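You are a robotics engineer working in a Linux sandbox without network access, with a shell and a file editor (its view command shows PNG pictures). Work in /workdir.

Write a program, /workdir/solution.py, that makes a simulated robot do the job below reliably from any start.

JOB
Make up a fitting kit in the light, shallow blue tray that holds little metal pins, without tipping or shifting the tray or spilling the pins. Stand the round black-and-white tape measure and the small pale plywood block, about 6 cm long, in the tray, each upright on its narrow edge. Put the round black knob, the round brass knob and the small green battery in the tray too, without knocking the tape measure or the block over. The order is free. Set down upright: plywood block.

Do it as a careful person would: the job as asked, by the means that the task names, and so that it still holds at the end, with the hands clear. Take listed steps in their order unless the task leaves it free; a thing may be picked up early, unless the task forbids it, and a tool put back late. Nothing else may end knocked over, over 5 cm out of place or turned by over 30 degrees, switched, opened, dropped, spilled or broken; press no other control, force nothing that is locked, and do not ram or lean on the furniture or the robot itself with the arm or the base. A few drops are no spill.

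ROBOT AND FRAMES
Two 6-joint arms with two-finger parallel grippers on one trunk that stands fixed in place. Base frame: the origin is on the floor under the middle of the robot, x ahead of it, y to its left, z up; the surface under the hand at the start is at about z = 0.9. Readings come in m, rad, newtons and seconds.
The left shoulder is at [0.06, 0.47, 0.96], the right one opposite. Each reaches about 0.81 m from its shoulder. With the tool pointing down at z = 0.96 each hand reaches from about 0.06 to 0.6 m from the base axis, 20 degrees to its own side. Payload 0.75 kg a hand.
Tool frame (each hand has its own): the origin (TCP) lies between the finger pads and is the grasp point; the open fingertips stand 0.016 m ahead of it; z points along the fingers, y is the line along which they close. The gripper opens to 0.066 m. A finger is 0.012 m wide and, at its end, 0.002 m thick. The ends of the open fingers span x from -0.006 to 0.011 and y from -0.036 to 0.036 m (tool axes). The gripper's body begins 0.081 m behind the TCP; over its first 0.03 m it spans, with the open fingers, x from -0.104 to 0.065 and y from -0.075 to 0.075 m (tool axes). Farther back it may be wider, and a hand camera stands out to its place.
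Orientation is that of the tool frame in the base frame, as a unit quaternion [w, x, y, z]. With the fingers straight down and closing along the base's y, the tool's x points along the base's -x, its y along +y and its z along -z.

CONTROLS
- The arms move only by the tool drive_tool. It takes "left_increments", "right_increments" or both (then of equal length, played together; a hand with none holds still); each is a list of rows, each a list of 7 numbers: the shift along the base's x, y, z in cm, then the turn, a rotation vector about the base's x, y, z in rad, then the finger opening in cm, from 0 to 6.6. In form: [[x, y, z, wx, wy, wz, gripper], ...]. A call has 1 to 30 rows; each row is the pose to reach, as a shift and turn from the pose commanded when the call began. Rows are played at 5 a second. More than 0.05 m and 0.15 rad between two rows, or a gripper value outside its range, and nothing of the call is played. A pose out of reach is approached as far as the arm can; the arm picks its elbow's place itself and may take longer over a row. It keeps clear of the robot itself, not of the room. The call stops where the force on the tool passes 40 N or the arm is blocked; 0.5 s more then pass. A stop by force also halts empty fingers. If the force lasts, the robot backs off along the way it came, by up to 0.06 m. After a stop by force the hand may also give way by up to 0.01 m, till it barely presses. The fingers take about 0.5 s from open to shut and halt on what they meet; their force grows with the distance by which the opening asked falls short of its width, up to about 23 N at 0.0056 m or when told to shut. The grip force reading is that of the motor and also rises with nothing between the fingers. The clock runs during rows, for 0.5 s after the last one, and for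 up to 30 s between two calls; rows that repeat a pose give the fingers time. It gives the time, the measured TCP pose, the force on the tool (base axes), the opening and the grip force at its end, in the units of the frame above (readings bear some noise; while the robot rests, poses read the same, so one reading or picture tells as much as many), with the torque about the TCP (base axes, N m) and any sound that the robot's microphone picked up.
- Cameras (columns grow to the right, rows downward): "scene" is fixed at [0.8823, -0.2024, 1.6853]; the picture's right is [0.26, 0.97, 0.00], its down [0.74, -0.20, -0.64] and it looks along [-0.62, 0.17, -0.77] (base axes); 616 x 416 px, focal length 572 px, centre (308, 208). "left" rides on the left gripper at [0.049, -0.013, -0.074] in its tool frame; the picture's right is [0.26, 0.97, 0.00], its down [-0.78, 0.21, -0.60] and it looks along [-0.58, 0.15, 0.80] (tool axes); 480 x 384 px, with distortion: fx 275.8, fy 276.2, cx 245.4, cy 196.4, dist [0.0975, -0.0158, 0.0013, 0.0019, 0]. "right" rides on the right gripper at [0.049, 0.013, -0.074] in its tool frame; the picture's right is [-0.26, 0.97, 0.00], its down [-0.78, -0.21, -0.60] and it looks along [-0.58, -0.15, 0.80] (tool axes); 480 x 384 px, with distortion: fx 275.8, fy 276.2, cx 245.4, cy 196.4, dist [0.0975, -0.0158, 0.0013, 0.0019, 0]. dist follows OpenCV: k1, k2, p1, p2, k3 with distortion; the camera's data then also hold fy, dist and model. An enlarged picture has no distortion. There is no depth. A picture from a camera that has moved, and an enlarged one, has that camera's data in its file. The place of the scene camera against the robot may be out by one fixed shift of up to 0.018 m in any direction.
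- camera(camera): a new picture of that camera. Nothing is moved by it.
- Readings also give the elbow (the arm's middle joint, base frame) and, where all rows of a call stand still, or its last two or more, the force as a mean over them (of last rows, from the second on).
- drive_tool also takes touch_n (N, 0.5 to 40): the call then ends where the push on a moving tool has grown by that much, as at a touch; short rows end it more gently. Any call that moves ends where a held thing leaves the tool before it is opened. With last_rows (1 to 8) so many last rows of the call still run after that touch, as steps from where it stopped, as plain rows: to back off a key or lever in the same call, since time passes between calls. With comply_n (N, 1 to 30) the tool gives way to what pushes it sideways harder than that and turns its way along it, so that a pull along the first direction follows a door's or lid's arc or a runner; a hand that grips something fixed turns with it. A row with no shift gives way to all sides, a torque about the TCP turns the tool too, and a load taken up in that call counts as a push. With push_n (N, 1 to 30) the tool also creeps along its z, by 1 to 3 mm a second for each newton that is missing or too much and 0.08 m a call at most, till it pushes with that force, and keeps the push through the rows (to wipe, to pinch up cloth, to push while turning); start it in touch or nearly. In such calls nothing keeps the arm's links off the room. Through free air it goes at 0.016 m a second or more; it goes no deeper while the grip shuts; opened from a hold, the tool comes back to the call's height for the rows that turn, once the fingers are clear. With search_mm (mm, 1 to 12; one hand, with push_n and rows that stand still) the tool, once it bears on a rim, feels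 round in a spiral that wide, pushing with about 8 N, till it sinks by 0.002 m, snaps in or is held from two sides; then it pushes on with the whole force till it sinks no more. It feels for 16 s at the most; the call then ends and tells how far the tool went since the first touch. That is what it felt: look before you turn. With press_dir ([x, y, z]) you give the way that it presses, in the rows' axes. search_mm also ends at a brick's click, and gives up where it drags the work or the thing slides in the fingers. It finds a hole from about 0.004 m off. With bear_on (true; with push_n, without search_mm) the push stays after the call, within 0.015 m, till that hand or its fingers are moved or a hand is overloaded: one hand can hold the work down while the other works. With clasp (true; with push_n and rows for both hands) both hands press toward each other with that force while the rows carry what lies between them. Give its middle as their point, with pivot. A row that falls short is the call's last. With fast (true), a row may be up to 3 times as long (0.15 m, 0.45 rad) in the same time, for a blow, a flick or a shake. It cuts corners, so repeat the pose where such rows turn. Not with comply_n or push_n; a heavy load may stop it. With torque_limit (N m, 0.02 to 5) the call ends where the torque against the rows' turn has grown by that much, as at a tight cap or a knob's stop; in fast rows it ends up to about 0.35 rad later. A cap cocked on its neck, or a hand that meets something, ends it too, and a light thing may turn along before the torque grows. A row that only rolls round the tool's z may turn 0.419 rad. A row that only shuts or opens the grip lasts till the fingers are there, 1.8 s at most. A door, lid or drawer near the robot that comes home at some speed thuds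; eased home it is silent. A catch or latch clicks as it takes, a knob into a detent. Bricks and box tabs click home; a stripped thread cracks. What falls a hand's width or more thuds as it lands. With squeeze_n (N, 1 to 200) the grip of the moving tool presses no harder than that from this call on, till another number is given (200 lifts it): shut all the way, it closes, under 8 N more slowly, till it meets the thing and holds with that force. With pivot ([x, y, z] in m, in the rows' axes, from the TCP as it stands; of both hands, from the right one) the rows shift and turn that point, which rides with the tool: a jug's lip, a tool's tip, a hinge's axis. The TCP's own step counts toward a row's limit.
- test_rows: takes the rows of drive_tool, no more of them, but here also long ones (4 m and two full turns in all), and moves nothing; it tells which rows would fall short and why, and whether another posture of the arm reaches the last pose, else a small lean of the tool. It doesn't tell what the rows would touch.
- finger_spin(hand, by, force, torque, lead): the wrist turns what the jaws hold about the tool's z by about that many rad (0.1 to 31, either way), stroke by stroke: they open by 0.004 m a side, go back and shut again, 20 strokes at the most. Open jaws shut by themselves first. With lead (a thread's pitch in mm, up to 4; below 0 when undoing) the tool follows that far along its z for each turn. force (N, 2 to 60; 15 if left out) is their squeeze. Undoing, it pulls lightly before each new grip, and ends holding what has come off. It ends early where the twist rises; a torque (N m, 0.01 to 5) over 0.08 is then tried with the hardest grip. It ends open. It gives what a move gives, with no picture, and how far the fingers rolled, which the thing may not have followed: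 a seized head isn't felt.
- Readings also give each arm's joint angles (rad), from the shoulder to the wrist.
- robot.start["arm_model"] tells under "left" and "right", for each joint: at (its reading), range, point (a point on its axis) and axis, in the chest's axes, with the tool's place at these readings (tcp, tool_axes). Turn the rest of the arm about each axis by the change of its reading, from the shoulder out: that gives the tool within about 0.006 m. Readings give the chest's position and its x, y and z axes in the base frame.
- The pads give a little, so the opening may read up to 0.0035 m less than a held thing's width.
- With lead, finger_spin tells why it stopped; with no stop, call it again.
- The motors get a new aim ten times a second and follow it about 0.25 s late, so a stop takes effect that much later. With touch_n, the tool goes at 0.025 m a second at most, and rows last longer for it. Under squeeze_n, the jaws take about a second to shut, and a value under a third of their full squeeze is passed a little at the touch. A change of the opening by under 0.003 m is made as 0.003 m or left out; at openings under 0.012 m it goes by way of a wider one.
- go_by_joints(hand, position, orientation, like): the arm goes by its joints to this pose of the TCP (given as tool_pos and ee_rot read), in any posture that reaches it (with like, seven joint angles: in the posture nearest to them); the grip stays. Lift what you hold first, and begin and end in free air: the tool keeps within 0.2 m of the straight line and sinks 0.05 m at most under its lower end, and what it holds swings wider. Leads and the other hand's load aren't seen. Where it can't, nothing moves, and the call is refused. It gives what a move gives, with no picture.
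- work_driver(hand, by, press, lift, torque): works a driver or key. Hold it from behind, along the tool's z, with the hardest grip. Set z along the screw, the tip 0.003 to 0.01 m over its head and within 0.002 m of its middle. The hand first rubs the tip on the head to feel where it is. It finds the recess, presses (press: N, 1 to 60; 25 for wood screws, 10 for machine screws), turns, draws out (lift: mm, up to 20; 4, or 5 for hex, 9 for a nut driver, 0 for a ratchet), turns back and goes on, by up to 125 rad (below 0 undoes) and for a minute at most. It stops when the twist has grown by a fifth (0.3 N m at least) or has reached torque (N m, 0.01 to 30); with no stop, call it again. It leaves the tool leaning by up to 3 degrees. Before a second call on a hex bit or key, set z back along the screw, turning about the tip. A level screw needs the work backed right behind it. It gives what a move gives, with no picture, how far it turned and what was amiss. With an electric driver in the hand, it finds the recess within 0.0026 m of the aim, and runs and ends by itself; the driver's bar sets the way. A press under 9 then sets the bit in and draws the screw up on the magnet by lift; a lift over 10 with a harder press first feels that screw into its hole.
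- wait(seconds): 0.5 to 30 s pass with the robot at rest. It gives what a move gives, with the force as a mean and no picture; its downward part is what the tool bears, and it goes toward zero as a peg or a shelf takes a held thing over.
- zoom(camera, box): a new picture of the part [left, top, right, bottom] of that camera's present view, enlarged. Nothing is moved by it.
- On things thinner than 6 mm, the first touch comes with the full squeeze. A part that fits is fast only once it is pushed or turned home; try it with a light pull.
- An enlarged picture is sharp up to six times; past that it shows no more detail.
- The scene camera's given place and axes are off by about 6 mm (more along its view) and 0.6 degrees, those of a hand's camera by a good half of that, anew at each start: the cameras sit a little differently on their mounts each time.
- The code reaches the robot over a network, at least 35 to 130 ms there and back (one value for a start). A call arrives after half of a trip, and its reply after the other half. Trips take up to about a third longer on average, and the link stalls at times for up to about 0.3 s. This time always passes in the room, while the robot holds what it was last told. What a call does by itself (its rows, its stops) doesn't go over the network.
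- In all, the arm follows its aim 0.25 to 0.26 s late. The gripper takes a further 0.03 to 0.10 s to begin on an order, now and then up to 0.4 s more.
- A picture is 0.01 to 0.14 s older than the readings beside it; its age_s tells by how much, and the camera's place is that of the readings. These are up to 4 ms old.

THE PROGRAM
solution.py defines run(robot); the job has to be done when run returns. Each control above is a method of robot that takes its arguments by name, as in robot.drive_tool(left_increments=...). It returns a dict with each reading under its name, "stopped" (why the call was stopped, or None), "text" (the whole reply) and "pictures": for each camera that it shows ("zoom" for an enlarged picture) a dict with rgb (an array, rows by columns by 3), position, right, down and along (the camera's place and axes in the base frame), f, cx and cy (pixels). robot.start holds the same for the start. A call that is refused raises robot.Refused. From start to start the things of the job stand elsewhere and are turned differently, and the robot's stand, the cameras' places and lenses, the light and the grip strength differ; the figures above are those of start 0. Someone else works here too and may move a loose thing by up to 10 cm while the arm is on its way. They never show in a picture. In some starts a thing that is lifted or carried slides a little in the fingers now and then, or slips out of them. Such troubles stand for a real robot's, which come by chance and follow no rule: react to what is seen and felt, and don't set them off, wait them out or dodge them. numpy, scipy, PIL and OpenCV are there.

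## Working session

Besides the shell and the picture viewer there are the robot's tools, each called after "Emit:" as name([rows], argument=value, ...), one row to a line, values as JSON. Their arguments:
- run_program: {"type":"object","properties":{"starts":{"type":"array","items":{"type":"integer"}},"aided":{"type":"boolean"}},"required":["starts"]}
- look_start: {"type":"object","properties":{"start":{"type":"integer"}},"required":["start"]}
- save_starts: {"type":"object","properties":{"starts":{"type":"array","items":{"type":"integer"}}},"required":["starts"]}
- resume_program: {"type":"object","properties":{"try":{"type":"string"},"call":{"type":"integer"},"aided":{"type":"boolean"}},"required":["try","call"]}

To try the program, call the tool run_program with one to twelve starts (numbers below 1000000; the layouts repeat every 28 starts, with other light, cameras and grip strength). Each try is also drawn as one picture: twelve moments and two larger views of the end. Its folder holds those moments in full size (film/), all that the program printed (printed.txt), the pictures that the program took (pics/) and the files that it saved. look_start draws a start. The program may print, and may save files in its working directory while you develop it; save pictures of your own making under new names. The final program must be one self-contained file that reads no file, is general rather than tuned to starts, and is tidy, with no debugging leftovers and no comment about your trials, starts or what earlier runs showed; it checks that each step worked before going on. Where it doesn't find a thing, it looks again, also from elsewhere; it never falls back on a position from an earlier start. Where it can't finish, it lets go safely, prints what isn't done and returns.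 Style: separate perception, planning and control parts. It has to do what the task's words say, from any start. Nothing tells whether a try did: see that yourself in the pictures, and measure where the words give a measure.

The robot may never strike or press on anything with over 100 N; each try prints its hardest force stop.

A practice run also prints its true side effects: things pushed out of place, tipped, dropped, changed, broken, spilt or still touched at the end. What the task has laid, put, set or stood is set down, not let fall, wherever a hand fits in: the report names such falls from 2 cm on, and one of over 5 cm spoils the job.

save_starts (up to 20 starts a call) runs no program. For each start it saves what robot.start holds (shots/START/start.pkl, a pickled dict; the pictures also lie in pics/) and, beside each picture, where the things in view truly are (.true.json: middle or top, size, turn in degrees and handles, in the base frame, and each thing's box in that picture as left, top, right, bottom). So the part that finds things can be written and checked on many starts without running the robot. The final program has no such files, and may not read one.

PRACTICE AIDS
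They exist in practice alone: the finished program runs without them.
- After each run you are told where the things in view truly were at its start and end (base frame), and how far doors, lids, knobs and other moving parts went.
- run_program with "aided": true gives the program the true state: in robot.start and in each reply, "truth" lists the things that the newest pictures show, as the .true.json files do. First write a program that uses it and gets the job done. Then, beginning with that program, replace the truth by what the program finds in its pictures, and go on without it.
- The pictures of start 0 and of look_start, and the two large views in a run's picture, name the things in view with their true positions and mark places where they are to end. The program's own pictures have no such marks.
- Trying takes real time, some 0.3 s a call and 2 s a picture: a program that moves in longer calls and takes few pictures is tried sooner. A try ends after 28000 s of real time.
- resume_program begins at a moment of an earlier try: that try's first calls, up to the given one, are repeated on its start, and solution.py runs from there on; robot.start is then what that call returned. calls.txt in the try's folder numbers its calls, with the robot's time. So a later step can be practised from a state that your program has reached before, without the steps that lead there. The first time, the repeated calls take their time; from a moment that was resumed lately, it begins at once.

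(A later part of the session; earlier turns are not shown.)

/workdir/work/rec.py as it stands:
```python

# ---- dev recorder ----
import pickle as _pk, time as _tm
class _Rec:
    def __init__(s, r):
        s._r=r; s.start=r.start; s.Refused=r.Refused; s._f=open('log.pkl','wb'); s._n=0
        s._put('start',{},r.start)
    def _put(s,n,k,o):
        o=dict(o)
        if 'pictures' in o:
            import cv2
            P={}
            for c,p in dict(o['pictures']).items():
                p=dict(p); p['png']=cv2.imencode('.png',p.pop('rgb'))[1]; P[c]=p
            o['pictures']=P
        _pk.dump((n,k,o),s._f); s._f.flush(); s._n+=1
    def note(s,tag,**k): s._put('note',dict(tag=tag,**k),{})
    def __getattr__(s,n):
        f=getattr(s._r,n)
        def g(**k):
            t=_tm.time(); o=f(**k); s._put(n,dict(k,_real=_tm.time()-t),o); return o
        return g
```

Emit:
run_program(starts=[46,47,48,49,50,51,52,53,54,55,33,37], aided=true)

```text
start 46: the program ran to its end; ended at 632 s after 425 calls; force stops 0; side effects: none; picture: runs/011_start46/film.png
truly, at the start (base frame, m): tape measure middle [0.436, -0.166, 0.933], turned -118.0 degrees; hardware tray top [0.466, 0.0, 0.903], turned 9.0 degrees; plywood sample middle [0.516, 0.144, 0.925], turned 28.0 degrees; fresh battery middle [0.405, 0.259, 0.908], turned -7.0 degrees; hardware tray middle [0.466, 0.0, 0.917], turned 11.0 degrees; black knob middle [0.311, -0.228, 0.916], turned -74.0 degrees; cabinet knob middle [0.371, -0.336, 0.916], turned 143.0 degrees; shelf pin middle [0.39, 0.001, 0.906], turned 7.0 degrees; shelf pin middle [0.394, -0.026, 0.906], turned 8.0 degrees; shelf pin middle [0.424, 0.007, 0.906], turned 6.0 degrees; shelf pin middle [0.399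, -0.054, 0.906], turned -13.0 degrees; shelf pin middle [0.429, -0.021, 0.906], turned -17.0 degrees; shelf pin middle [0.433, -0.049, 0.906], turned 4.0 degrees; shelf pin middle [0.463, -0.016, 0.906], turned 35.0 degrees; shelf pin middle [0.467, -0.043, 0.906], turned 25.0 degrees; shelf pin middle [0.497, -0.01, 0.906], turned 35.0 degrees
truly, at the end (base frame, m): tape measure middle [0.506, 0.033, 0.937], turned -154.0 degrees; hardware tray top [0.467, 0.001, 0.903], turned 9.0 degrees; plywood sample middle [0.414, 0.024, 0.929], turned 103.0 degrees; fresh battery middle [0.53, -0.014, 0.917], turned -35.0 degrees; hardware tray middle [0.467, 0.001, 0.917], turned 11.0 degrees; black knob middle [0.419, -0.034, 0.92], turned -50.0 degrees; cabinet knob middle [0.451, -0.002, 0.92], turned -168.0 degrees; face frame rail middle [0.46, -0.675, 0.909], turned -90.0 degrees; face frame rail middle [0.46, -0.75, 0.909], turned -90.0 degrees; wood screw middle [0.597, -0.46, 0.927], slid to 0.0 (shut 0.0, open 0.014); oak block middle [0.62, 0.74, 0.932], turned -180.0 degrees; drawer side middle [0.595, -0.34, 0.913], turned 91.0 degrees
truly, parts that move: wood screw slides from 0 (shut) to 14 (open) mm: 0 at the start, 0 to 0 on the way, 0 at the end
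Setback: the battery met something on its way down.
Setback: the battery met something on its way down.
The kit is complete.
real 1470 cpu 142

start 47: the program ran to its end; ended at 629 s after 400 calls; force stops 0; side effects: none; picture: runs/011_start47/film.png
truly, at the start (base frame, m): tape measure middle [0.468, -0.356, 0.933], turned 100.0 degrees; hardware tray top [0.541, -0.034, 0.903], turned -20.0 degrees; plywood sample middle [0.531, 0.121, 0.925], turned -168.0 degrees; fresh battery middle [0.519, 0.357, 0.908], turned 19.0 degrees; hardware tray middle [0.541, -0.034, 0.917], turned -18.0 degrees; black knob middle [0.412, -0.271, 0.916], turned 158.0 degrees; cabinet knob middle [0.447, -0.188, 0.916], turned -56.0 degrees; shelf pin middle [0.456, -0.049, 0.906], turned -43.0 degrees; shelf pin middle [0.488, -0.06, 0.906], turned -25.0 degrees; shelf pin middle [0.466, -0.022, 0.906], turned -21.0 degrees; shelf pin middle [0.475, 0.004, 0.906], turned -22.0 degrees; shelf pin middle [0.498, -0.034, 0.906], turned -46.0 degrees; shelf pin middle [0.521, -0.072, 0.906], turned -4.0 degrees; shelf pin middle [0.53, -0.046, 0.906], turned 6.0 degrees; shelf pin middle [0.508, -0.008, 0.906], turned -23.0 degrees; shelf pin middle [0.553, -0.084, 0.906], turned -2.0 degrees
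truly, at the end (base frame, m): tape measure middle [0.596, -0.023, 0.937], turned 4.0 degrees; hardware tray top [0.543, -0.032, 0.903], turned -20.0 degrees; plywood sample middle [0.525, 0.008, 0.929], turned -109.0 degrees; fresh battery middle [0.49, -0.013, 0.917], turned -19.0 degrees; hardware tray middle [0.543, -0.032, 0.917], turned -18.0 degrees; black knob middle [0.532, -0.046, 0.917], turned 152.0 degrees; cabinet knob middle [0.579, -0.077, 0.92], turned -11.0 degrees; small drawer front middle [0.45, 0.69, 0.909], turned 180.0 degrees; face frame rail middle [0.51, -0.725, 0.909], turned -90.0 degrees; face frame rail middle [0.51, -0.8, 0.909], turned -90.0 degrees; wood screw middle [0.647, -0.51, 0.927], slid to 0.0 (shut 0.0, open 0.014)
truly, parts that move: wood screw slides from 0 (shut) to 14 (open) mm: 0 at the start, 0 to 0 on the way, 0 at the end
Setback: the black knob met something on its way down.
Setback: the brass knob is no longer where it was.
The kit is complete.
real 1359 cpu 150

start 48: the program ran to its end; ended at 508 s after 335 calls; force stops 0; side effects: none; picture: runs/011_start48/film.png
truly, at the start (base frame, m): tape measure middle [0.515, -0.067, 0.933], turned -166.0 degrees; hardware tray top [0.411, 0.109, 0.903], turned 15.0 degrees; plywood sample middle [0.413, 0.288, 0.925], turned -118.0 degrees; fresh battery middle [0.517, 0.404, 0.908], turned -128.0 degrees; hardware tray middle [0.411, 0.109, 0.917], turned 17.0 degrees; black knob middle [0.338, -0.106, 0.916], turned 164.0 degrees; cabinet knob middle [0.499, -0.279, 0.916], turned 76.0 degrees; shelf pin middle [0.335, 0.102, 0.906], turned 14.0 degrees; shelf pin middle [0.369, 0.111, 0.906], turned 12.0 degrees; shelf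 pin middle [0.35, 0.048, 0.906], turned -7.0 degrees; shelf pin middle [0.343, 0.075, 0.906], turned 15.0 degrees; shelf pin middle [0.376, 0.084, 0.906], turned -10.0 degrees; shelf pin middle [0.384, 0.057, 0.906], turned 11.0 degrees; shelf pin middle [0.409, 0.093, 0.906], turned 41.0 degrees; shelf pin middle [0.443, 0.102, 0.906], turned 41.0 degrees; shelf pin middle [0.417, 0.066, 0.906], turned 31.0 degrees
truly, at the end (base frame, m): tape measure middle [0.449, 0.142, 0.937], turned -138.0 degrees; hardware tray top [0.412, 0.108, 0.903], turned 15.0 degrees; plywood sample middle [0.362, 0.127, 0.929], turned 107.0 degrees; fresh battery middle [0.368, 0.078, 0.917], turned 150.0 degrees; hardware tray middle [0.412, 0.108, 0.917], turned 17.0 degrees; black knob middle [0.469, 0.092, 0.92], turned 170.0 degrees; cabinet knob middle [0.399, 0.106, 0.92], turned 54.0 degrees; face frame rail middle [0.51, -0.625, 0.909], turned -90.0 degrees; face frame rail middle [0.51, -0.7, 0.909], turned -90.0 degrees; wood screw middle [0.647, -0.41, 0.927], slid to 0.0 (shut 0.0, open 0.014)
truly, parts that move: wood screw slides from 0 (shut) to 14 (open) mm: 0 at the start, 0 to 0 on the way, 0 at the end
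The kit is complete.
real 1155 cpu 127

start 49: the program ran to its end; ended at 655 s after 439 calls; force stops 0; side effects: none; picture: runs/011_start49/film.png
truly, at the start (base frame, m): tape measure middle [0.362, -0.095, 0.933], turned -134.0 degrees; hardware tray top [0.52, 0.059, 0.903], turned 178.0 degrees; plywood sample middle [0.47, 0.313, 0.925], turned 56.0 degrees; fresh battery middle [0.328, 0.293, 0.908], turned -70.0 degrees; hardware tray middle [0.52, 0.059, 0.917], turned 180.0 degrees; black knob middle [0.289, -0.105, 0.916], turned -81.0 degrees; cabinet knob middle [0.311, -0.182, 0.916], turned 30.0 degrees; shelf pin middle [0.459, 0.105, 0.906], turned -154.0 degrees; shelf pin middle [0.457, 0.077, 0.906], turned 179.0 degrees; shelf pin middle [0.493, 0.103, 0.906], turned -164.0 degrees; shelf pin middle [0.492, 0.075, 0.906], turned -157.0 degrees; shelf pin middle [0.528, 0.102, 0.906], turned -167.0 degrees; shelf pin middle [0.526, 0.074, 0.906], turned -157.0 degrees; shelf pin middle [0.562, 0.1, 0.906], turned 173.0 degrees; shelf pin middle [0.561, 0.072, 0.906], turned 152.0 degrees; shelf pin middle [0.56, 0.044, 0.906], turned 175.0 degrees
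truly, at the end (base frame, m): tape measure middle [0.472, 0.027, 0.937], turned -15.0 degrees; hardware tray top [0.522, 0.058, 0.903], turned 178.0 degrees; plywood sample middle [0.548, 0.023, 0.929], turned 75.0 degrees; fresh battery middle [0.572, 0.062, 0.917], turned 162.0 degrees; hardware tray middle [0.522, 0.058, 0.917], turned 180.0 degrees; black knob middle [0.504, 0.06, 0.92], turned -60.0 degrees; cabinet knob middle [0.472, 0.09, 0.92], turned -41.0 degrees; face frame rail middle [0.46, -0.625, 0.909], turned -90.0 degrees; face frame rail middle [0.46, -0.7, 0.909], turned -90.0 degrees; wood screw middle [0.597, -0.41, 0.927], slid to 0.0 (shut 0.0, open 0.014); bored cabinet door middle [0.64, 0.4, 0.909], turned -90.0 degrees
truly, parts that move: wood screw slides from 0 (shut) to 14 (open) mm: 0 at the start, 0 to 0 on the way, 0 at the end
The kit is complete.
real 1446 cpu 152

start 50: the program ran to its end; ended at 647 s after 420 calls; force stops 2, the hardest at 40 N; side effects: none; picture: runs/011_start50/film.png
truly, at the start (base frame, m): tape measure middle [0.482, -0.316, 0.933], turned -54.0 degrees; hardware tray top [0.544, -0.032, 0.903], turned 170.0 degrees; plywood sample middle [0.497, 0.112, 0.925], turned 124.0 degrees; fresh battery middle [0.402, 0.271, 0.908], turned 124.0 degrees; hardware tray middle [0.544, -0.032, 0.917], turned 172.0 degrees; black knob middle [0.461, -0.196, 0.916], turned -166.0 degrees; cabinet knob middle [0.365, -0.355, 0.916], turned 42.0 degrees; shelf pin middle [0.489, 0.021, 0.906], turned -162.0 degrees; shelf pin middle [0.484, -0.007, 0.906], turned 172.0 degrees; shelf pin middle [0.523, 0.015, 0.906], turned -171.0 degrees; shelf pin middle [0.518, -0.012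, 0.906], turned -164.0 degrees; shelf pin middle [0.557, 0.009, 0.906], turned -174.0 degrees; shelf pin middle [0.552, -0.018, 0.906], turned -164.0 degrees; shelf pin middle [0.581, -0.052, 0.906], turned 167.0 degrees; shelf pin middle [0.591, 0.004, 0.906], turned 166.0 degrees; shelf pin middle [0.586, -0.024, 0.906], turned 145.0 degrees
truly, at the end (base frame, m): tape measure middle [0.496, -0.054, 0.937], turned 169.0 degrees; hardware tray top [0.545, -0.031, 0.903], turned 170.0 degrees; plywood sample middle [0.572, -0.07, 0.929], turned 82.0 degrees; fresh battery middle [0.497, -0.014, 0.917], turned -18.0 degrees; hardware tray middle [0.545, -0.031, 0.917], turned 172.0 degrees; black knob middle [0.601, -0.013, 0.92], turned -127.0 degrees; cabinet knob middle [0.562, -0.032, 0.92], turned 72.0 degrees; face frame rail middle [0.51, -0.725, 0.909], turned -90.0 degrees; face frame rail middle [0.51, -0.8, 0.909], turned -90.0 degrees; wood screw middle [0.647, -0.51, 0.927], slid to 0.0 (shut 0.0, open 0.014); wood screw middle [0.645, -0.39, 0.927], slid to 0.0 (shut 0.0, open 0.014)
truly, parts that move: wood screw slides from 0 (shut) to 14 (open) mm: 0 at the start, 0 to 0 on the way, 0 at the end
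The kit is complete.
real 1443 cpu 135

start 51: the program ran to its end; ended at 553 s after 391 calls; force stops 0; side effects: none; picture: runs/011_start51/film.png
truly, at the start (base frame, m): tape measure middle [0.401, -0.15, 0.933], turned 98.0 degrees; hardware tray top [0.52, 0.084, 0.903], turned 166.0 degrees; plywood sample middle [0.5, 0.23, 0.925], turned -64.0 degrees; fresh battery middle [0.384, 0.258, 0.908], turned -10.0 degrees; hardware tray middle [0.52, 0.084, 0.917], turned 168.0 degrees; black knob middle [0.377, -0.042, 0.916], turned -151.0 degrees; cabinet knob middle [0.536, -0.115, 0.916], turned 64.0 degrees; shelf pin middle [0.469, 0.141, 0.906], turned -166.0 degrees; shelf pin middle [0.462, 0.114, 0.906], turned 167.0 degrees; shelf pin middle [0.503, 0.133, 0.906], turned -176.0 degrees; shelf pin middle [0.496, 0.106, 0.906], turned -168.0 degrees; shelf pin middle [0.536, 0.124, 0.906], turned -178.0 degrees; shelf pin middle [0.529, 0.097, 0.906], turned -168.0 degrees; shelf pin middle [0.57, 0.116, 0.906], turned 161.0 degrees; shelf pin middle [0.563, 0.089, 0.906], turned 140.0 degrees; shelf pin middle [0.556, 0.062, 0.906], turned 163.0 degrees
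truly, at the end (base frame, m): tape measure middle [0.466, 0.067, 0.937], turned 151.0 degrees; plywood sample middle [0.545, 0.042, 0.929], turned -117.0 degrees; fresh battery middle [0.56, 0.079, 0.916], turned -13.0 degrees; hardware tray middle [0.52, 0.084, 0.917], turned 168.0 degrees; black knob middle [0.507, 0.088, 0.92], turned -105.0 degrees; cabinet knob middle [0.481, 0.125, 0.92], turned -11.0 degrees; small drawer front middle [0.45, 0.74, 0.909], turned -180.0 degrees; face frame rail middle [0.51, -0.675, 0.909], turned -90.0 degrees; face frame rail middle [0.51, -0.75, 0.909], turned -90.0 degrees; wood screw middle [0.647, -0.46, 0.927], slid to 0.0 (shut 0.0, open 0.014); oak block middle [0.67, 0.74, 0.932], turned -180.0 degrees
truly, parts that move: wood screw slides from 0 (shut) to 14 (open) mm: 0 at the start, 0 to 0 on the way, 0 at the end
The kit is complete.
real 1266 cpu 117

start 52: the program ran to its end; ended at 538 s after 366 calls; force stops 0; side effects: none; picture: runs/011_start52/film.png
truly, at the start (base frame, m): tape measure middle [0.471, -0.199, 0.933], turned 20.0 degrees; hardware tray top [0.355, 0.05, 0.903], turned -153.0 degrees; plywood sample middle [0.401, 0.212, 0.925], turned -31.0 degrees; fresh battery middle [0.482, 0.383, 0.908], turned 26.0 degrees; hardware tray middle [0.355, 0.05, 0.917], turned -151.0 degrees; black knob middle [0.483, -0.122, 0.916], turned -49.0 degrees; cabinet knob middle [0.476, -0.331, 0.916], turned 127.0 degrees; shelf pin middle [0.279, 0.06, 0.906], turned -125.0 degrees; shelf pin middle [0.31, 0.075, 0.906], turned -135.0 degrees; shelf pin middle [0.341, 0.091, 0.906], turned -137.0 degrees; shelf pin middle [0.292, 0.035, 0.906], turned -151.0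 degrees; shelf pin middle [0.323, 0.05, 0.906], turned -127.0 degrees; shelf pin middle [0.353, 0.066, 0.906], turned -127.0 degrees; shelf pin middle [0.371, 0.107, 0.906], turned -157.0 degrees; shelf pin middle [0.384, 0.082, 0.906], turned -179.0 degrees; shelf pin middle [0.402, 0.122, 0.906], turned -175.0 degrees
truly, at the end (base frame, m): tape measure middle [0.325, 0.007, 0.937], turned 28.0 degrees; hardware tray top [0.355, 0.05, 0.903], turned -153.0 degrees; plywood sample middle [0.398, 0.033, 0.929], turned 102.0 degrees; fresh battery middle [0.354, 0.072, 0.917], turned -36.0 degrees; hardware tray middle [0.355, 0.05, 0.917], turned -151.0 degrees; black knob middle [0.417, 0.089, 0.917], turned -57.0 degrees; cabinet knob middle [0.297, 0.055, 0.92], turned -136.0 degrees; face frame rail middle [0.46, -0.675, 0.909], turned -90.0 degrees; face frame rail middle [0.46, -0.75, 0.909], turned -90.0 degrees; wood screw middle [0.597, -0.46, 0.927], slid to 0.0 (shut 0.0, open 0.014); wood screw middle [0.595, -0.34, 0.927], slid to 0.0 (shut 0.0, open 0.014); drawer side middle [0.595, -0.34, 0.913], turned 91.0 degrees
truly, parts that move: wood screw slides from 0 (shut) to 14 (open) mm: 0 at the start, 0 to 0 on the way, 0 at the end
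Setback: the fingers missed the black knob.
The kit is complete.
real 1259 cpu 157

start 53: the program ran to its end; ended at 547 s after 388 calls; force stops 0; side effects: none; picture: runs/011_start53/film.png
truly, at the start (base frame, m): tape measure middle [0.468, -0.077, 0.933], turned 83.0 degrees; hardware tray top [0.497, 0.052, 0.903], turned 6.0 degrees; plywood sample middle [0.39, 0.189, 0.925], turned 132.0 degrees; fresh battery middle [0.328, 0.344, 0.908], turned -144.0 degrees; hardware tray middle [0.497, 0.052, 0.917], turned 8.0 degrees; black knob middle [0.313, -0.057, 0.916], turned 106.0 degrees; cabinet knob middle [0.35, -0.19, 0.916], turned 53.0 degrees; face frame rail middle [0.46, -0.625, 0.909], turned -90.0 degrees; face frame rail middle [0.46, -0.7, 0.909], turned -90.0 degrees; shelf pin middle [0.421, 0.057, 0.906], turned 4.0 degrees; shelf pin middle [0.456, 0.061, 0.906], turned 3.0 degrees; shelf pin middle [0.424, 0.03, 0.906], turned 5.0 degrees; shelf pin middle [0.458, 0.033, 0.906], turned -20.0 degrees; shelf pin middle [0.427, 0.002, 0.906], turned -17.0 degrees; shelf pin middle [0.493, 0.036, 0.906], turned 32.0 degrees; shelf pin middle [0.527, 0.04, 0.906], turned 31.0 degrees
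truly, at the end (base frame, m): tape measure middle [0.549, 0.082, 0.937], turned -173.0 degrees; hardware tray top [0.498, 0.052, 0.903], turned 6.0 degrees; plywood sample middle [0.438, 0.08, 0.929], turned -83.0 degrees; fresh battery middle [0.449, 0.022, 0.917], turned -91.0 degrees; hardware tray middle [0.498, 0.052, 0.917], turned 8.0 degrees; black knob middle [0.552, 0.027, 0.92], turned 144.0 degrees; cabinet knob middle [0.489, 0.062, 0.92], turned 25.0 degrees; face frame rail middle [0.46, -0.625, 0.909], turned -90.0 degrees; face frame rail middle [0.46, -0.7, 0.909], turned -90.0 degrees; small drawer front middle [0.4, 0.79, 0.909], turned 180.0 degrees; oak block middle [0.62, 0.79, 0.932], turned -180.0 degrees; bored cabinet door middle [0.64, 0.4, 0.909], turned -90.0 degrees
truly, parts that move: wood screw slides from 0 (shut) to 14 (open) mm: 0 at the start, 0 to 0 on the way, 0 at the end
The kit is complete.
real 1291 cpu 140

start 54: the program ran to its end; ended at 479 s after 345 calls; force stops 0; side effects: none; picture: runs/011_start54/film.png
truly, at the start (base frame, m): tape measure middle [0.391, -0.219, 0.933], turned 49.0 degrees; hardware tray top [0.467, -0.016, 0.903], turned -147.0 degrees; plywood sample middle [0.482, 0.282, 0.925], turned 179.0 degrees; fresh battery middle [0.381, 0.152, 0.908], turned 152.0 degrees; hardware tray middle [0.467, -0.016, 0.917], turned -145.0 degrees; black knob middle [0.344, -0.313, 0.916], turned -126.0 degrees; cabinet knob middle [0.488, -0.371, 0.916], turned -12.0 degrees; shelf pin middle [0.391, -0.014, 0.906], turned -119.0 degrees; shelf pin middle [0.42, 0.004, 0.906], turned -129.0 degrees; shelf pin middle [0.406, -0.038, 0.906], turned -145.0 degrees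; shelf pin middle [0.448, 0.023, 0.906], turned -131.0 degrees; shelf pin middle [0.435, -0.019, 0.906], turned -121.0 degrees; shelf pin middle [0.477, 0.042, 0.906], turned -152.0 degrees; shelf pin middle [0.464, 0.0, 0.906], turned -121.0 degrees; shelf pin middle [0.493, 0.018, 0.906], turned -173.0 degrees; shelf pin middle [0.506, 0.061, 0.906], turned -169.0 degrees
truly, at the end (base frame, m): tape measure middle [0.442, -0.061, 0.937], turned 36.0 degrees; hardware tray top [0.468, -0.015, 0.903], turned -147.0 degrees; plywood sample middle [0.524, -0.03, 0.929], turned 125.0 degrees; fresh battery middle [0.512, 0.021, 0.917], turned 137.0 degrees; hardware tray middle [0.468, -0.015, 0.917], turned -145.0 degrees; black knob middle [0.482, -0.009, 0.92], turned -149.0 degrees; cabinet knob middle [0.41, -0.016, 0.92], turned 65.0 degrees; face frame rail middle [0.46, -0.725, 0.909], turned -90.0 degrees; face frame rail middle [0.46, -0.8, 0.909], turned -90.0 degrees; wood screw middle [0.597, -0.51, 0.927], slid to 0.0 (shut 0.0, open 0.014); wood screw middle [0.595, -0.39, 0.927], slid to 0.0 (shut 0.0, open 0.014); drawer side middle [0.595, -0.39, 0.913], turned 91.0 degrees
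truly, parts that move: wood screw slides from 0 (shut) to 14 (open) mm: 0 at the start, 0 to 0 on the way, 0 at the end
The kit is complete.
real 1167 cpu 124

start 55: the program ran to its end; ended at 499 s after 339 calls; force stops 0; side effects: none; picture: runs/011_start55/film.png
truly, at the start (base frame, m): tape measure middle [0.523, -0.284, 0.933], turned -141.0 degrees; hardware tray top [0.46, 0.028, 0.903], turned 171.0 degrees; plywood sample middle [0.66, 0.117, 0.925], turned 90.0 degrees; fresh battery middle [0.358, 0.262, 0.908], turned -104.0 degrees; hardware tray middle [0.46, 0.028, 0.917], turned 173.0 degrees; black knob middle [0.37, -0.121, 0.916], turned -129.0 degrees; cabinet knob middle [0.386, -0.404, 0.916], turned 50.0 degrees; shelf pin middle [0.4, 0.053, 0.906], turned 172.0 degrees; shelf pin middle [0.405, 0.081, 0.906], turned -161.0 degrees; shelf pin middle [0.434, 0.048, 0.906], turned -164.0 degrees; shelf pin middle [0.439, 0.075, 0.906], turned -171.0 degrees; shelf pin middle [0.468, 0.042, 0.906], turned -164.0 degrees; shelf pin middle [0.473, 0.069, 0.906], turned -174.0 degrees; shelf pin middle [0.502, 0.036, 0.906], turned 145.0 degrees; shelf pin middle [0.498, 0.009, 0.906], turned 167.0 degrees; shelf pin middle [0.507, 0.064, 0.906], turned 166.0 degrees
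truly, at the end (base frame, m): tape measure middle [0.413, 0.015, 0.937], turned -170.0 degrees; plywood sample middle [0.49, -0.009, 0.929], turned 68.0 degrees; fresh battery middle [0.479, 0.042, 0.917], turned -180.0 degrees; hardware tray middle [0.461, 0.03, 0.917], turned 172.0 degrees; black knob middle [0.416, 0.069, 0.92], turned -112.0 degrees; cabinet knob middle [0.524, 0.051, 0.92], turned 32.0 degrees; small drawer front middle [0.45, 0.69, 0.909], turned 180.0 degrees; face frame rail middle [0.51, -0.725, 0.909], turned -90.0 degrees; face frame rail middle [0.51, -0.8, 0.909], turned -90.0 degrees; wood screw middle [0.647, -0.51, 0.927], slid to 0.0 (shut 0.0, open 0.014)
truly, parts that move: wood screw slides from 0 (shut) to 14 (open) mm: 0 at the start, 0 to 0 on the way, 0 at the end
The kit is complete.
real 1157 cpu 122

start 33: the program ran to its end; ended at 546 s after 350 calls; force stops 0; side effects: none; picture: runs/011_start33/film.png
truly, at the start (base frame, m): tape measure middle [0.514, -0.19, 0.933], turned -125.0 degrees; hardware tray top [0.39, 0.019, 0.903], turned 56.0 degrees; plywood sample middle [0.526, 0.169, 0.925], turned -84.0 degrees; fresh battery middle [0.523, 0.281, 0.908], turned -142.0 degrees; hardware tray middle [0.39, 0.019, 0.917], turned 58.0 degrees; black knob middle [0.442, -0.207, 0.916], turned -17.0 degrees; cabinet knob middle [0.466, -0.275, 0.916], turned -72.0 degrees; shelf pin middle [0.357, -0.007, 0.906], turned 53.0 degrees; shelf pin middle [0.337, -0.036, 0.906], turned 54.0 degrees; shelf pin middle [0.399, 0.006, 0.906], turned 82.0 degrees; shelf pin middle [0.419, 0.034, 0.906], turned 81.0 degrees; shelf pin middle [0.38, -0.023, 0.906], turned 30.0 degrees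; shelf pin middle [0.438, 0.063, 0.906], turned 57.0 degrees; shelf pin middle [0.36, -0.051, 0.906], turned 55.0 degrees; shelf pin middle [0.422, -0.01, 0.906], turned 72.0 degrees; shelf pin middle [0.403, -0.038, 0.906], turned 51.0 degrees
truly, at the end (base frame, m): tape measure middle [0.395, 0.072, 0.937], turned -130.0 degrees; hardware tray top [0.39, 0.018, 0.903], turned 56.0 degrees; plywood sample middle [0.335, -0.006, 0.929], turned 145.0 degrees; fresh battery middle [0.428, 0.028, 0.917], turned 138.0 degrees; hardware tray middle [0.39, 0.018, 0.917], turned 58.0 degrees; black knob middle [0.384, -0.042, 0.92], turned -76.0 degrees; cabinet knob middle [0.38, 0.001, 0.92], turned -7.0 degrees; small drawer front middle [0.45, 0.74, 0.909], turned 180.0 degrees; face frame rail middle [0.51, -0.675, 0.909], turned -90.0 degrees; face frame rail middle [0.51, -0.75, 0.909], turned -90.0 degrees; wood screw middle [0.647, -0.46, 0.927], slid to 0.0 (shut 0.0, open 0.014)
truly, parts that move: wood screw slides from 0 (shut) to 14 (open) mm: 0 at the start, 0 to 0 on the way, 0 at the end
The kit is complete.
real 1248 cpu 125

start 37: the program ran to its end; ended at 507 s after 342 calls; force stops 0; side effects: none; picture: runs/011_start37/film.png
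truly, at the start (base frame, m): tape measure middle [0.391, -0.246, 0.933], turned 101.0 degrees; hardware tray top [0.509, 0.053, 0.903], turned -97.0 degrees; plywood sample middle [0.393, 0.18, 0.925], turned -17.0 degrees; fresh battery middle [0.418, 0.311, 0.908], turned 75.0 degrees; hardware tray middle [0.509, 0.053, 0.917], turned -95.0 degrees; black knob middle [0.332, -0.159, 0.916], turned -42.0 degrees; cabinet knob middle [0.477, -0.33, 0.916], turned -177.0 degrees; shelf pin middle [0.472, 0.099, 0.906], turned -102.0 degrees; shelf pin middle [0.476, 0.133, 0.906], turned -120.0 degrees; shelf pin middle [0.467, 0.064, 0.906], turned -82.0 degrees; shelf pin middle [0.463, 0.03, 0.906], turned -79.0 degrees; shelf pin middle [0.458, -0.004, 0.906], turned -69.0 degrees; shelf pin middle [0.499, 0.095, 0.906], turned -123.0 degrees; shelf pin middle [0.504, 0.129, 0.906], turned -98.0 degrees; shelf pin middle [0.495, 0.061, 0.906], turned -72.0 degrees; shelf pin middle [0.49, 0.027, 0.906], turned -72.0 degrees
truly, at the end (base frame, m): tape measure middle [0.53, 0.008, 0.937], turned -112.0 degrees; hardware tray top [0.51, 0.053, 0.903], turned -98.0 degrees; plywood sample middle [0.531, 0.063, 0.929], turned 66.0 degrees; fresh battery middle [0.494, 0.109, 0.917], turned 1.0 degrees; hardware tray middle [0.51, 0.053, 0.917], turned -96.0 degrees; black knob middle [0.551, 0.108, 0.92], turned 44.0 degrees; cabinet knob middle [0.474, 0.003, 0.92], turned 153.0 degrees; face frame rail middle [0.46, -0.625, 0.909], turned -90.0 degrees; face frame rail middle [0.46, -0.7, 0.909], turned -90.0 degrees; small drawer front middle [0.4, 0.79, 0.909], turned -180.0 degrees; wood screw middle [0.597, -0.41, 0.927], slid to 0.0 (shut 0.0,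 open 0.014); oak block middle [0.62, 0.79, 0.932], turned -180.0 degrees; bored cabinet door middle [0.64, 0.4, 0.909], turned -90.0 degrees
truly, parts that move: wood screw slides from 0 (shut) to 14 (open) mm: 0 at the start, 0 to 0 on the way, 0 at the end
The kit is complete.
real 1239 cpu 135
```

```bash
cd /workdir && ls . runs work | head -120 && wc -l src/*.py && cp -r src work/src_v3 && cat build.sh
```

```text
.:
__pycache__
build.sh
pics
runs
shots
solution.py
src
start0
work

runs:
003_start0
004_start0
005_start1
005_start14
005_start16
005_start2
005_start27
005_start3
005_start5
005_start6
006_start5
007_start0
007_start1
007_start10
007_start11
007_start12
007_start2
007_start3
007_start4
007_start6
007_start7
007_start8
007_start9
008_start6
009_start0
009_start1
009_start12
009_start13
009_start14
009_start15
009_start16
009_start17
009_start2
009_start3
009_start4
009_start6
010_start4
011_start33
011_start37
011_start46
011_start47
011_start48
011_start49
011_start50
011_start51
011_start52
011_start53
011_start54
011_start55

work:
a.png
ana.py
arm0.py
b.png
b.txt
c.png
carve.py
common.py
ctl.py
dev.py
e1.py
e2.py
e3.py
e4.py
e5.py
ed.py
err.pkl
err1.py
err2.py
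err3.py
err4.py
err5.py
ex1.py
ex2.py
ex3.py
ex4.py
f1.py
f2.py
f3.py
fingerfit.py
grips.py
kin.py
lag.pkl
lagfit.py
lib.py
loads.py
m0.png
m1.png
m2.png
mkviews.py
o1.txt
o2.txt
p.png
p1.png
pics.py
pinmap.pkl
pins.png
plantest.py
pm.py
pnp.py
pt2.py
q1.py
q2.py
q3.py
q4.py
q5.py
rec.py
  194 src/00_head.py
  221 src/10_shapes.py
  271 src/20_view.py
  133 src/30_survey.py
  265 src/40_lookout.py
  405 src/50_plan.py
  161 src/60_arm.py
  200 src/70_job.py
 1850 total
#!/bin/sh
cd /workdir
if [ "$1" = final ]; then cat src/*.py > solution.py; else cat src/*.py work/rec.py work/dev.py $1 > solution.py; fi
python -m py_compile solution.py; wc -l solution.py
```

```bash
cd /workdir && cat src/70_job.py
```

```text
# ======================================================================================
# Control, part 2: the job.
# ======================================================================================

TRAVEL_SPEED, CARRY_SPEED, CLOSE_SPEED, TOUCH_SPEED = 0.16, 0.12, 0.05, 0.02
TRIES_PER_THING = 7


@contextmanager
def carrying_on():
    """Report a setback, and go on after the block in which it came."""
    try:
        yield
    except Setback as setback:
        print(f"Setback: {setback}.")


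class Job:
    def __init__(self, robot):
        self.survey = Survey(robot.start)
        self.arms = {hand: Arm(robot, self.survey, hand) for hand in HANDS}
        self.lookout = Lookout(robot, self.survey, self.arms)
        self.planner = Planner(self.survey, self.lookout)

    def done(self, thing):
        return self.lookout.in_tray(thing) and thing.stay.confirmed and (thing.stands or not thing.must_stand)

    def travel(self, arm, goal):
        """Rise and go across to the goal, or to just above it if something is that high."""
        points = hand_points(arm.hand, arm.width)
        if arm.load:
            points = np.vstack([points, transform(arm.load_pose, np.vstack([arm.load.shape.ground_plan(), arm.load.shape.corners[::3]]))])
        path = plan_path(self.survey, arm.hand, arm.pose, goal, points, self.lookout.resting(), RIM_HEIGHT if arm.load else TALLEST)
        if path is None:
            raise Setback(f"the {arm.hand} arm has no clear way")
        if path[0, 2, 3] > arm.pose[2, 3] + 2 * MM:
            arm.go(path[0], CLOSE_SPEED)
        arm.follow(path[1:], CARRY_SPEED if arm.load else TRAVEL_SPEED)

    def park(self, arm):
        side = np.sign(arm.kinematics.shoulder[1])
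        self.travel(arm, make_pose(arm.kinematics.shoulder + [0.24, side * 0.13, 0.16], tool_axes(0, 0)))
        if arm.opening < FULL_OPENING:
            arm.set_opening(FULL_OPENING)

    def calibrate(self, arm):
        """Look at the tray from several sides, to learn the arm's errors and where the pins lie."""
        tray, views = self.lookout.tray, []
        for _ in range(5):
            poses = viewing_poses(self.survey, arm.hand, tray.middle)
            poses = [pose for pose in poses if all(length((pose @ self.survey.mounts[arm.hand] - view.pose)[:3, 3]) > 0.04 for view in views)]
            if poses:
                with carrying_on():
                    self.travel(arm, most_telling(self.survey, arm.hand, np.array(poses), tray, self.lookout.pins))
                views.append(self.lookout.hand_view(arm.hand))
                self.lookout.track(tray, views[-1])
        for view in views:
            self.lookout.confirm(tray, view, may_have_moved=False)
        self.park(arm)

    def look_by_hand(self, thing, centre):
        """Look for the thing around the centre with the hands' cameras, from either side."""
        for arm in sorted(self.arms.values(), key=lambda arm: length(centre - arm.kinematics.shoulder)):
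            poses = viewing_poses(self.survey, arm.hand, centre)
            seen = False
            for side in (-1, 1) if len(poses) else ():
                eyes = (poses @ self.survey.mounts[arm.hand])[:, :3, 3] - centre
                turns = wrapped(yaw_of(poses) - bearing(centre - arm.kinematics.shoulder))
                with carrying_on():
                    self.travel(arm, poses[np.argmax(eyes[:, 2] / length(eyes) ** 2 + 0.7 * side * turns)])
                view = self.lookout.hand_view(arm.hand)
                seen = (thing.stay and self.lookout.confirm(thing, view)) or self.lookout.search(thing, [(view, centre)], WORK_SPAN)
                if seen:
                    break
            self.park(arm)
            if seen:
                return True
        return False

    def find(self, things):
        """Look for those that aren't accounted for: near their last place, then all over the bench."""
        for thing in things:
            if thing.stay and not thing.stay.confirmed:
                self.look_by_hand(thing, np.append(thing.pose[:2, 3], BENCH_Z))
        for thing in self.lookout.search_bench([thing for thing in things if not (thing.stay and thing.stay.confirmed)]):
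            any(self.look_by_hand(thing, centre) for centre in WORK_AREA)

    def pick(self, transfer):
        thing, grip, arm = transfer.thing, transfer.grip, self.arms[transfer.grip.hand]
        self.travel(arm, transfer.source @ grip.backed_off())
        if moved := self.lookout.track_all(arm.hand):
            raise Setback(f"the {moved[0].name} is no longer where it was")
        arm.go(transfer.source @ grip.backed_off(), CLOSE_SPEED)
        if not self.lookout.track(thing, self.lookout.hand_view(arm.hand)):
            raise Setback(f"the {thing.name} is no longer where it was")
        source = transfer.source
        arm.set_opening(grip.opening + 4 * MM)
        arm.settle(source @ grip.backed_off(0.8))
        for share, speed in ((0.2, CLOSE_SPEED), (0, TOUCH_SPEED)):
            if length(arm.go(source @ grip.backed_off(share), speed)) > 6 * MM:
                raise Setback(f"the fingers met something on their way to the {thing.name}")
        arm.settle(source @ grip.pose)
        arm.set_opening(0)
        if abs(arm.width - grip.width) > 10 * MM:
            arm.set_opening(grip.opening)
            raise Setback(f"the fingers missed the {thing.name}")
        arm.load, arm.load_width = thing, arm.width
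        arm.load_pose = shifted(inverse(grip.pose), (inverse(arm.pose) @ source @ grip.pose)[:3, 3] * [1, 0, 1])
        thing.shape, thing.stay = grip.shape, None
        arm.go(shifted(arm.pose, HOVER * UP), CLOSE_SPEED)
        self.lookout.track_load(arm)

    def landing(self, arm, transfer):
        pose = self.planner.landing(transfer, arm.load_pose)
        if pose is None:
            raise Setback(f"there is no room to set the {transfer.thing.name} down")
        return pose

    def place(self, transfer):
        arm, tray = self.arms[transfer.grip.hand], self.lookout.tray
        tray_before = tray.pose
        self.travel(arm, self.landing(arm, transfer))
        self.lookout.track_load(arm)
        self.lookout.track_all(arm.hand)
        if transfer.into_tray:
            target = tray.pose @ inverse(tray_before) @ transfer.target
            transfer = replace(transfer, target=level_pose(target[:3, 3], yaw_of(target)))
        goal = self.landing(arm, transfer)
        if length((goal - arm.pose)[:2, 3]) > 10 * MM:
            self.travel(arm, goal)
        arm.settle(shifted(goal, (arm.pose[2, 3] - goal[2, 3] - 8 * MM) * UP))
        if length(arm.go(shifted(goal, 10 * MM * UP), CLOSE_SPEED)) > 8 * MM:
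            raise Setback(f"the {transfer.thing.name} met something on its way down")
        self.lookout.track_load(arm)
        goal = self.landing(arm, transfer)
        arm.settle(shifted(goal, 5 * MM * UP))
        arm.touch_down(goal, 12 * MM)
        self.release(arm)

    def release(self, arm):
        thing, pose = arm.load, arm.pose @ arm.load_pose
        floor = BENCH_Z + FLOOR_HEIGHT * (tray_margin(self.lookout.tray.pose, pose[:3, 3]) > 0)
        self.lookout.expect(thing, level_pose([*pose[:2, 3], np.clip(pose[2, 3], floor, floor + PIN_HEIGHT)], yaw_of(pose)))
        arm.let_go(arm.load_width + 2 * SIDE_PLAY + 2 * MM)
        arm.go(shifted(arm.pose, 25 * MM * UP), CLOSE_SPEED)

    def unload(self, transfer):
        """The last resort: lower the load onto whatever is under it."""
        arm = self.arms[transfer.grip.hand]
        with carrying_on():
            arm.touch_down(shifted(arm.pose, -6 * MM * UP), (arm.pose @ arm.load_pose)[2, 3] - BENCH_Z + 6 * MM)
        self.release(arm)

    def carry_out(self, transfer):
        """Pick and place. What can't be placed goes back to where it came from."""
        arm, source = self.arms[transfer.grip.hand], transfer.source
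        way_back = replace(transfer, target=level_pose(source[:3, 3], yaw_of(source)), into_tray=self.lookout.in_tray(transfer.thing))
        with carrying_on():
            self.pick(transfer)
        for step, way in ((self.place, transfer), (self.place, transfer), (self.place, way_back), (self.unload, transfer)):
            with carrying_on():
                if arm.load and not arm.slipped:
                    step(way)
        if arm.load:
            self.release(arm)
        self.park(arm)

    def work(self):
        lookout = self.lookout
        for arm in self.arms.values():
            self.park(arm)
        lookout.search_bench([lookout.tray, *lookout.things], level=True)
        self.find([lookout.tray])
        if not lookout.tray.stay:
            raise Setback("the tray is nowhere to be seen")
        for arm in self.arms.values():
            self.calibrate(arm)
        self.find(lookout.things)
        tries = dict.fromkeys(lookout.resting(), TRIES_PER_THING)
        while True:
            lookout.track_all()
            self.find([thing for thing in tries if tries[thing]])
            for thing in tries:
                tries[thing] *= thing.stay.confirmed
            lookout.map_bench()
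            transfer = self.planner.next_transfer([thing for thing in tries if tries[thing] and not self.done(thing)])
            if transfer is None:
                return
            tries[transfer.thing] -= 1
            self.carry_out(transfer)


def run(robot):
    job = Job(robot)
    with carrying_on():
        job.work()
    left_over = [thing.name for thing in job.lookout.things if not (job.lookout.tray.stay and job.done(thing))]
    print(f"Not done: {', '.join(left_over)}." if left_over else "The kit is complete.")
```

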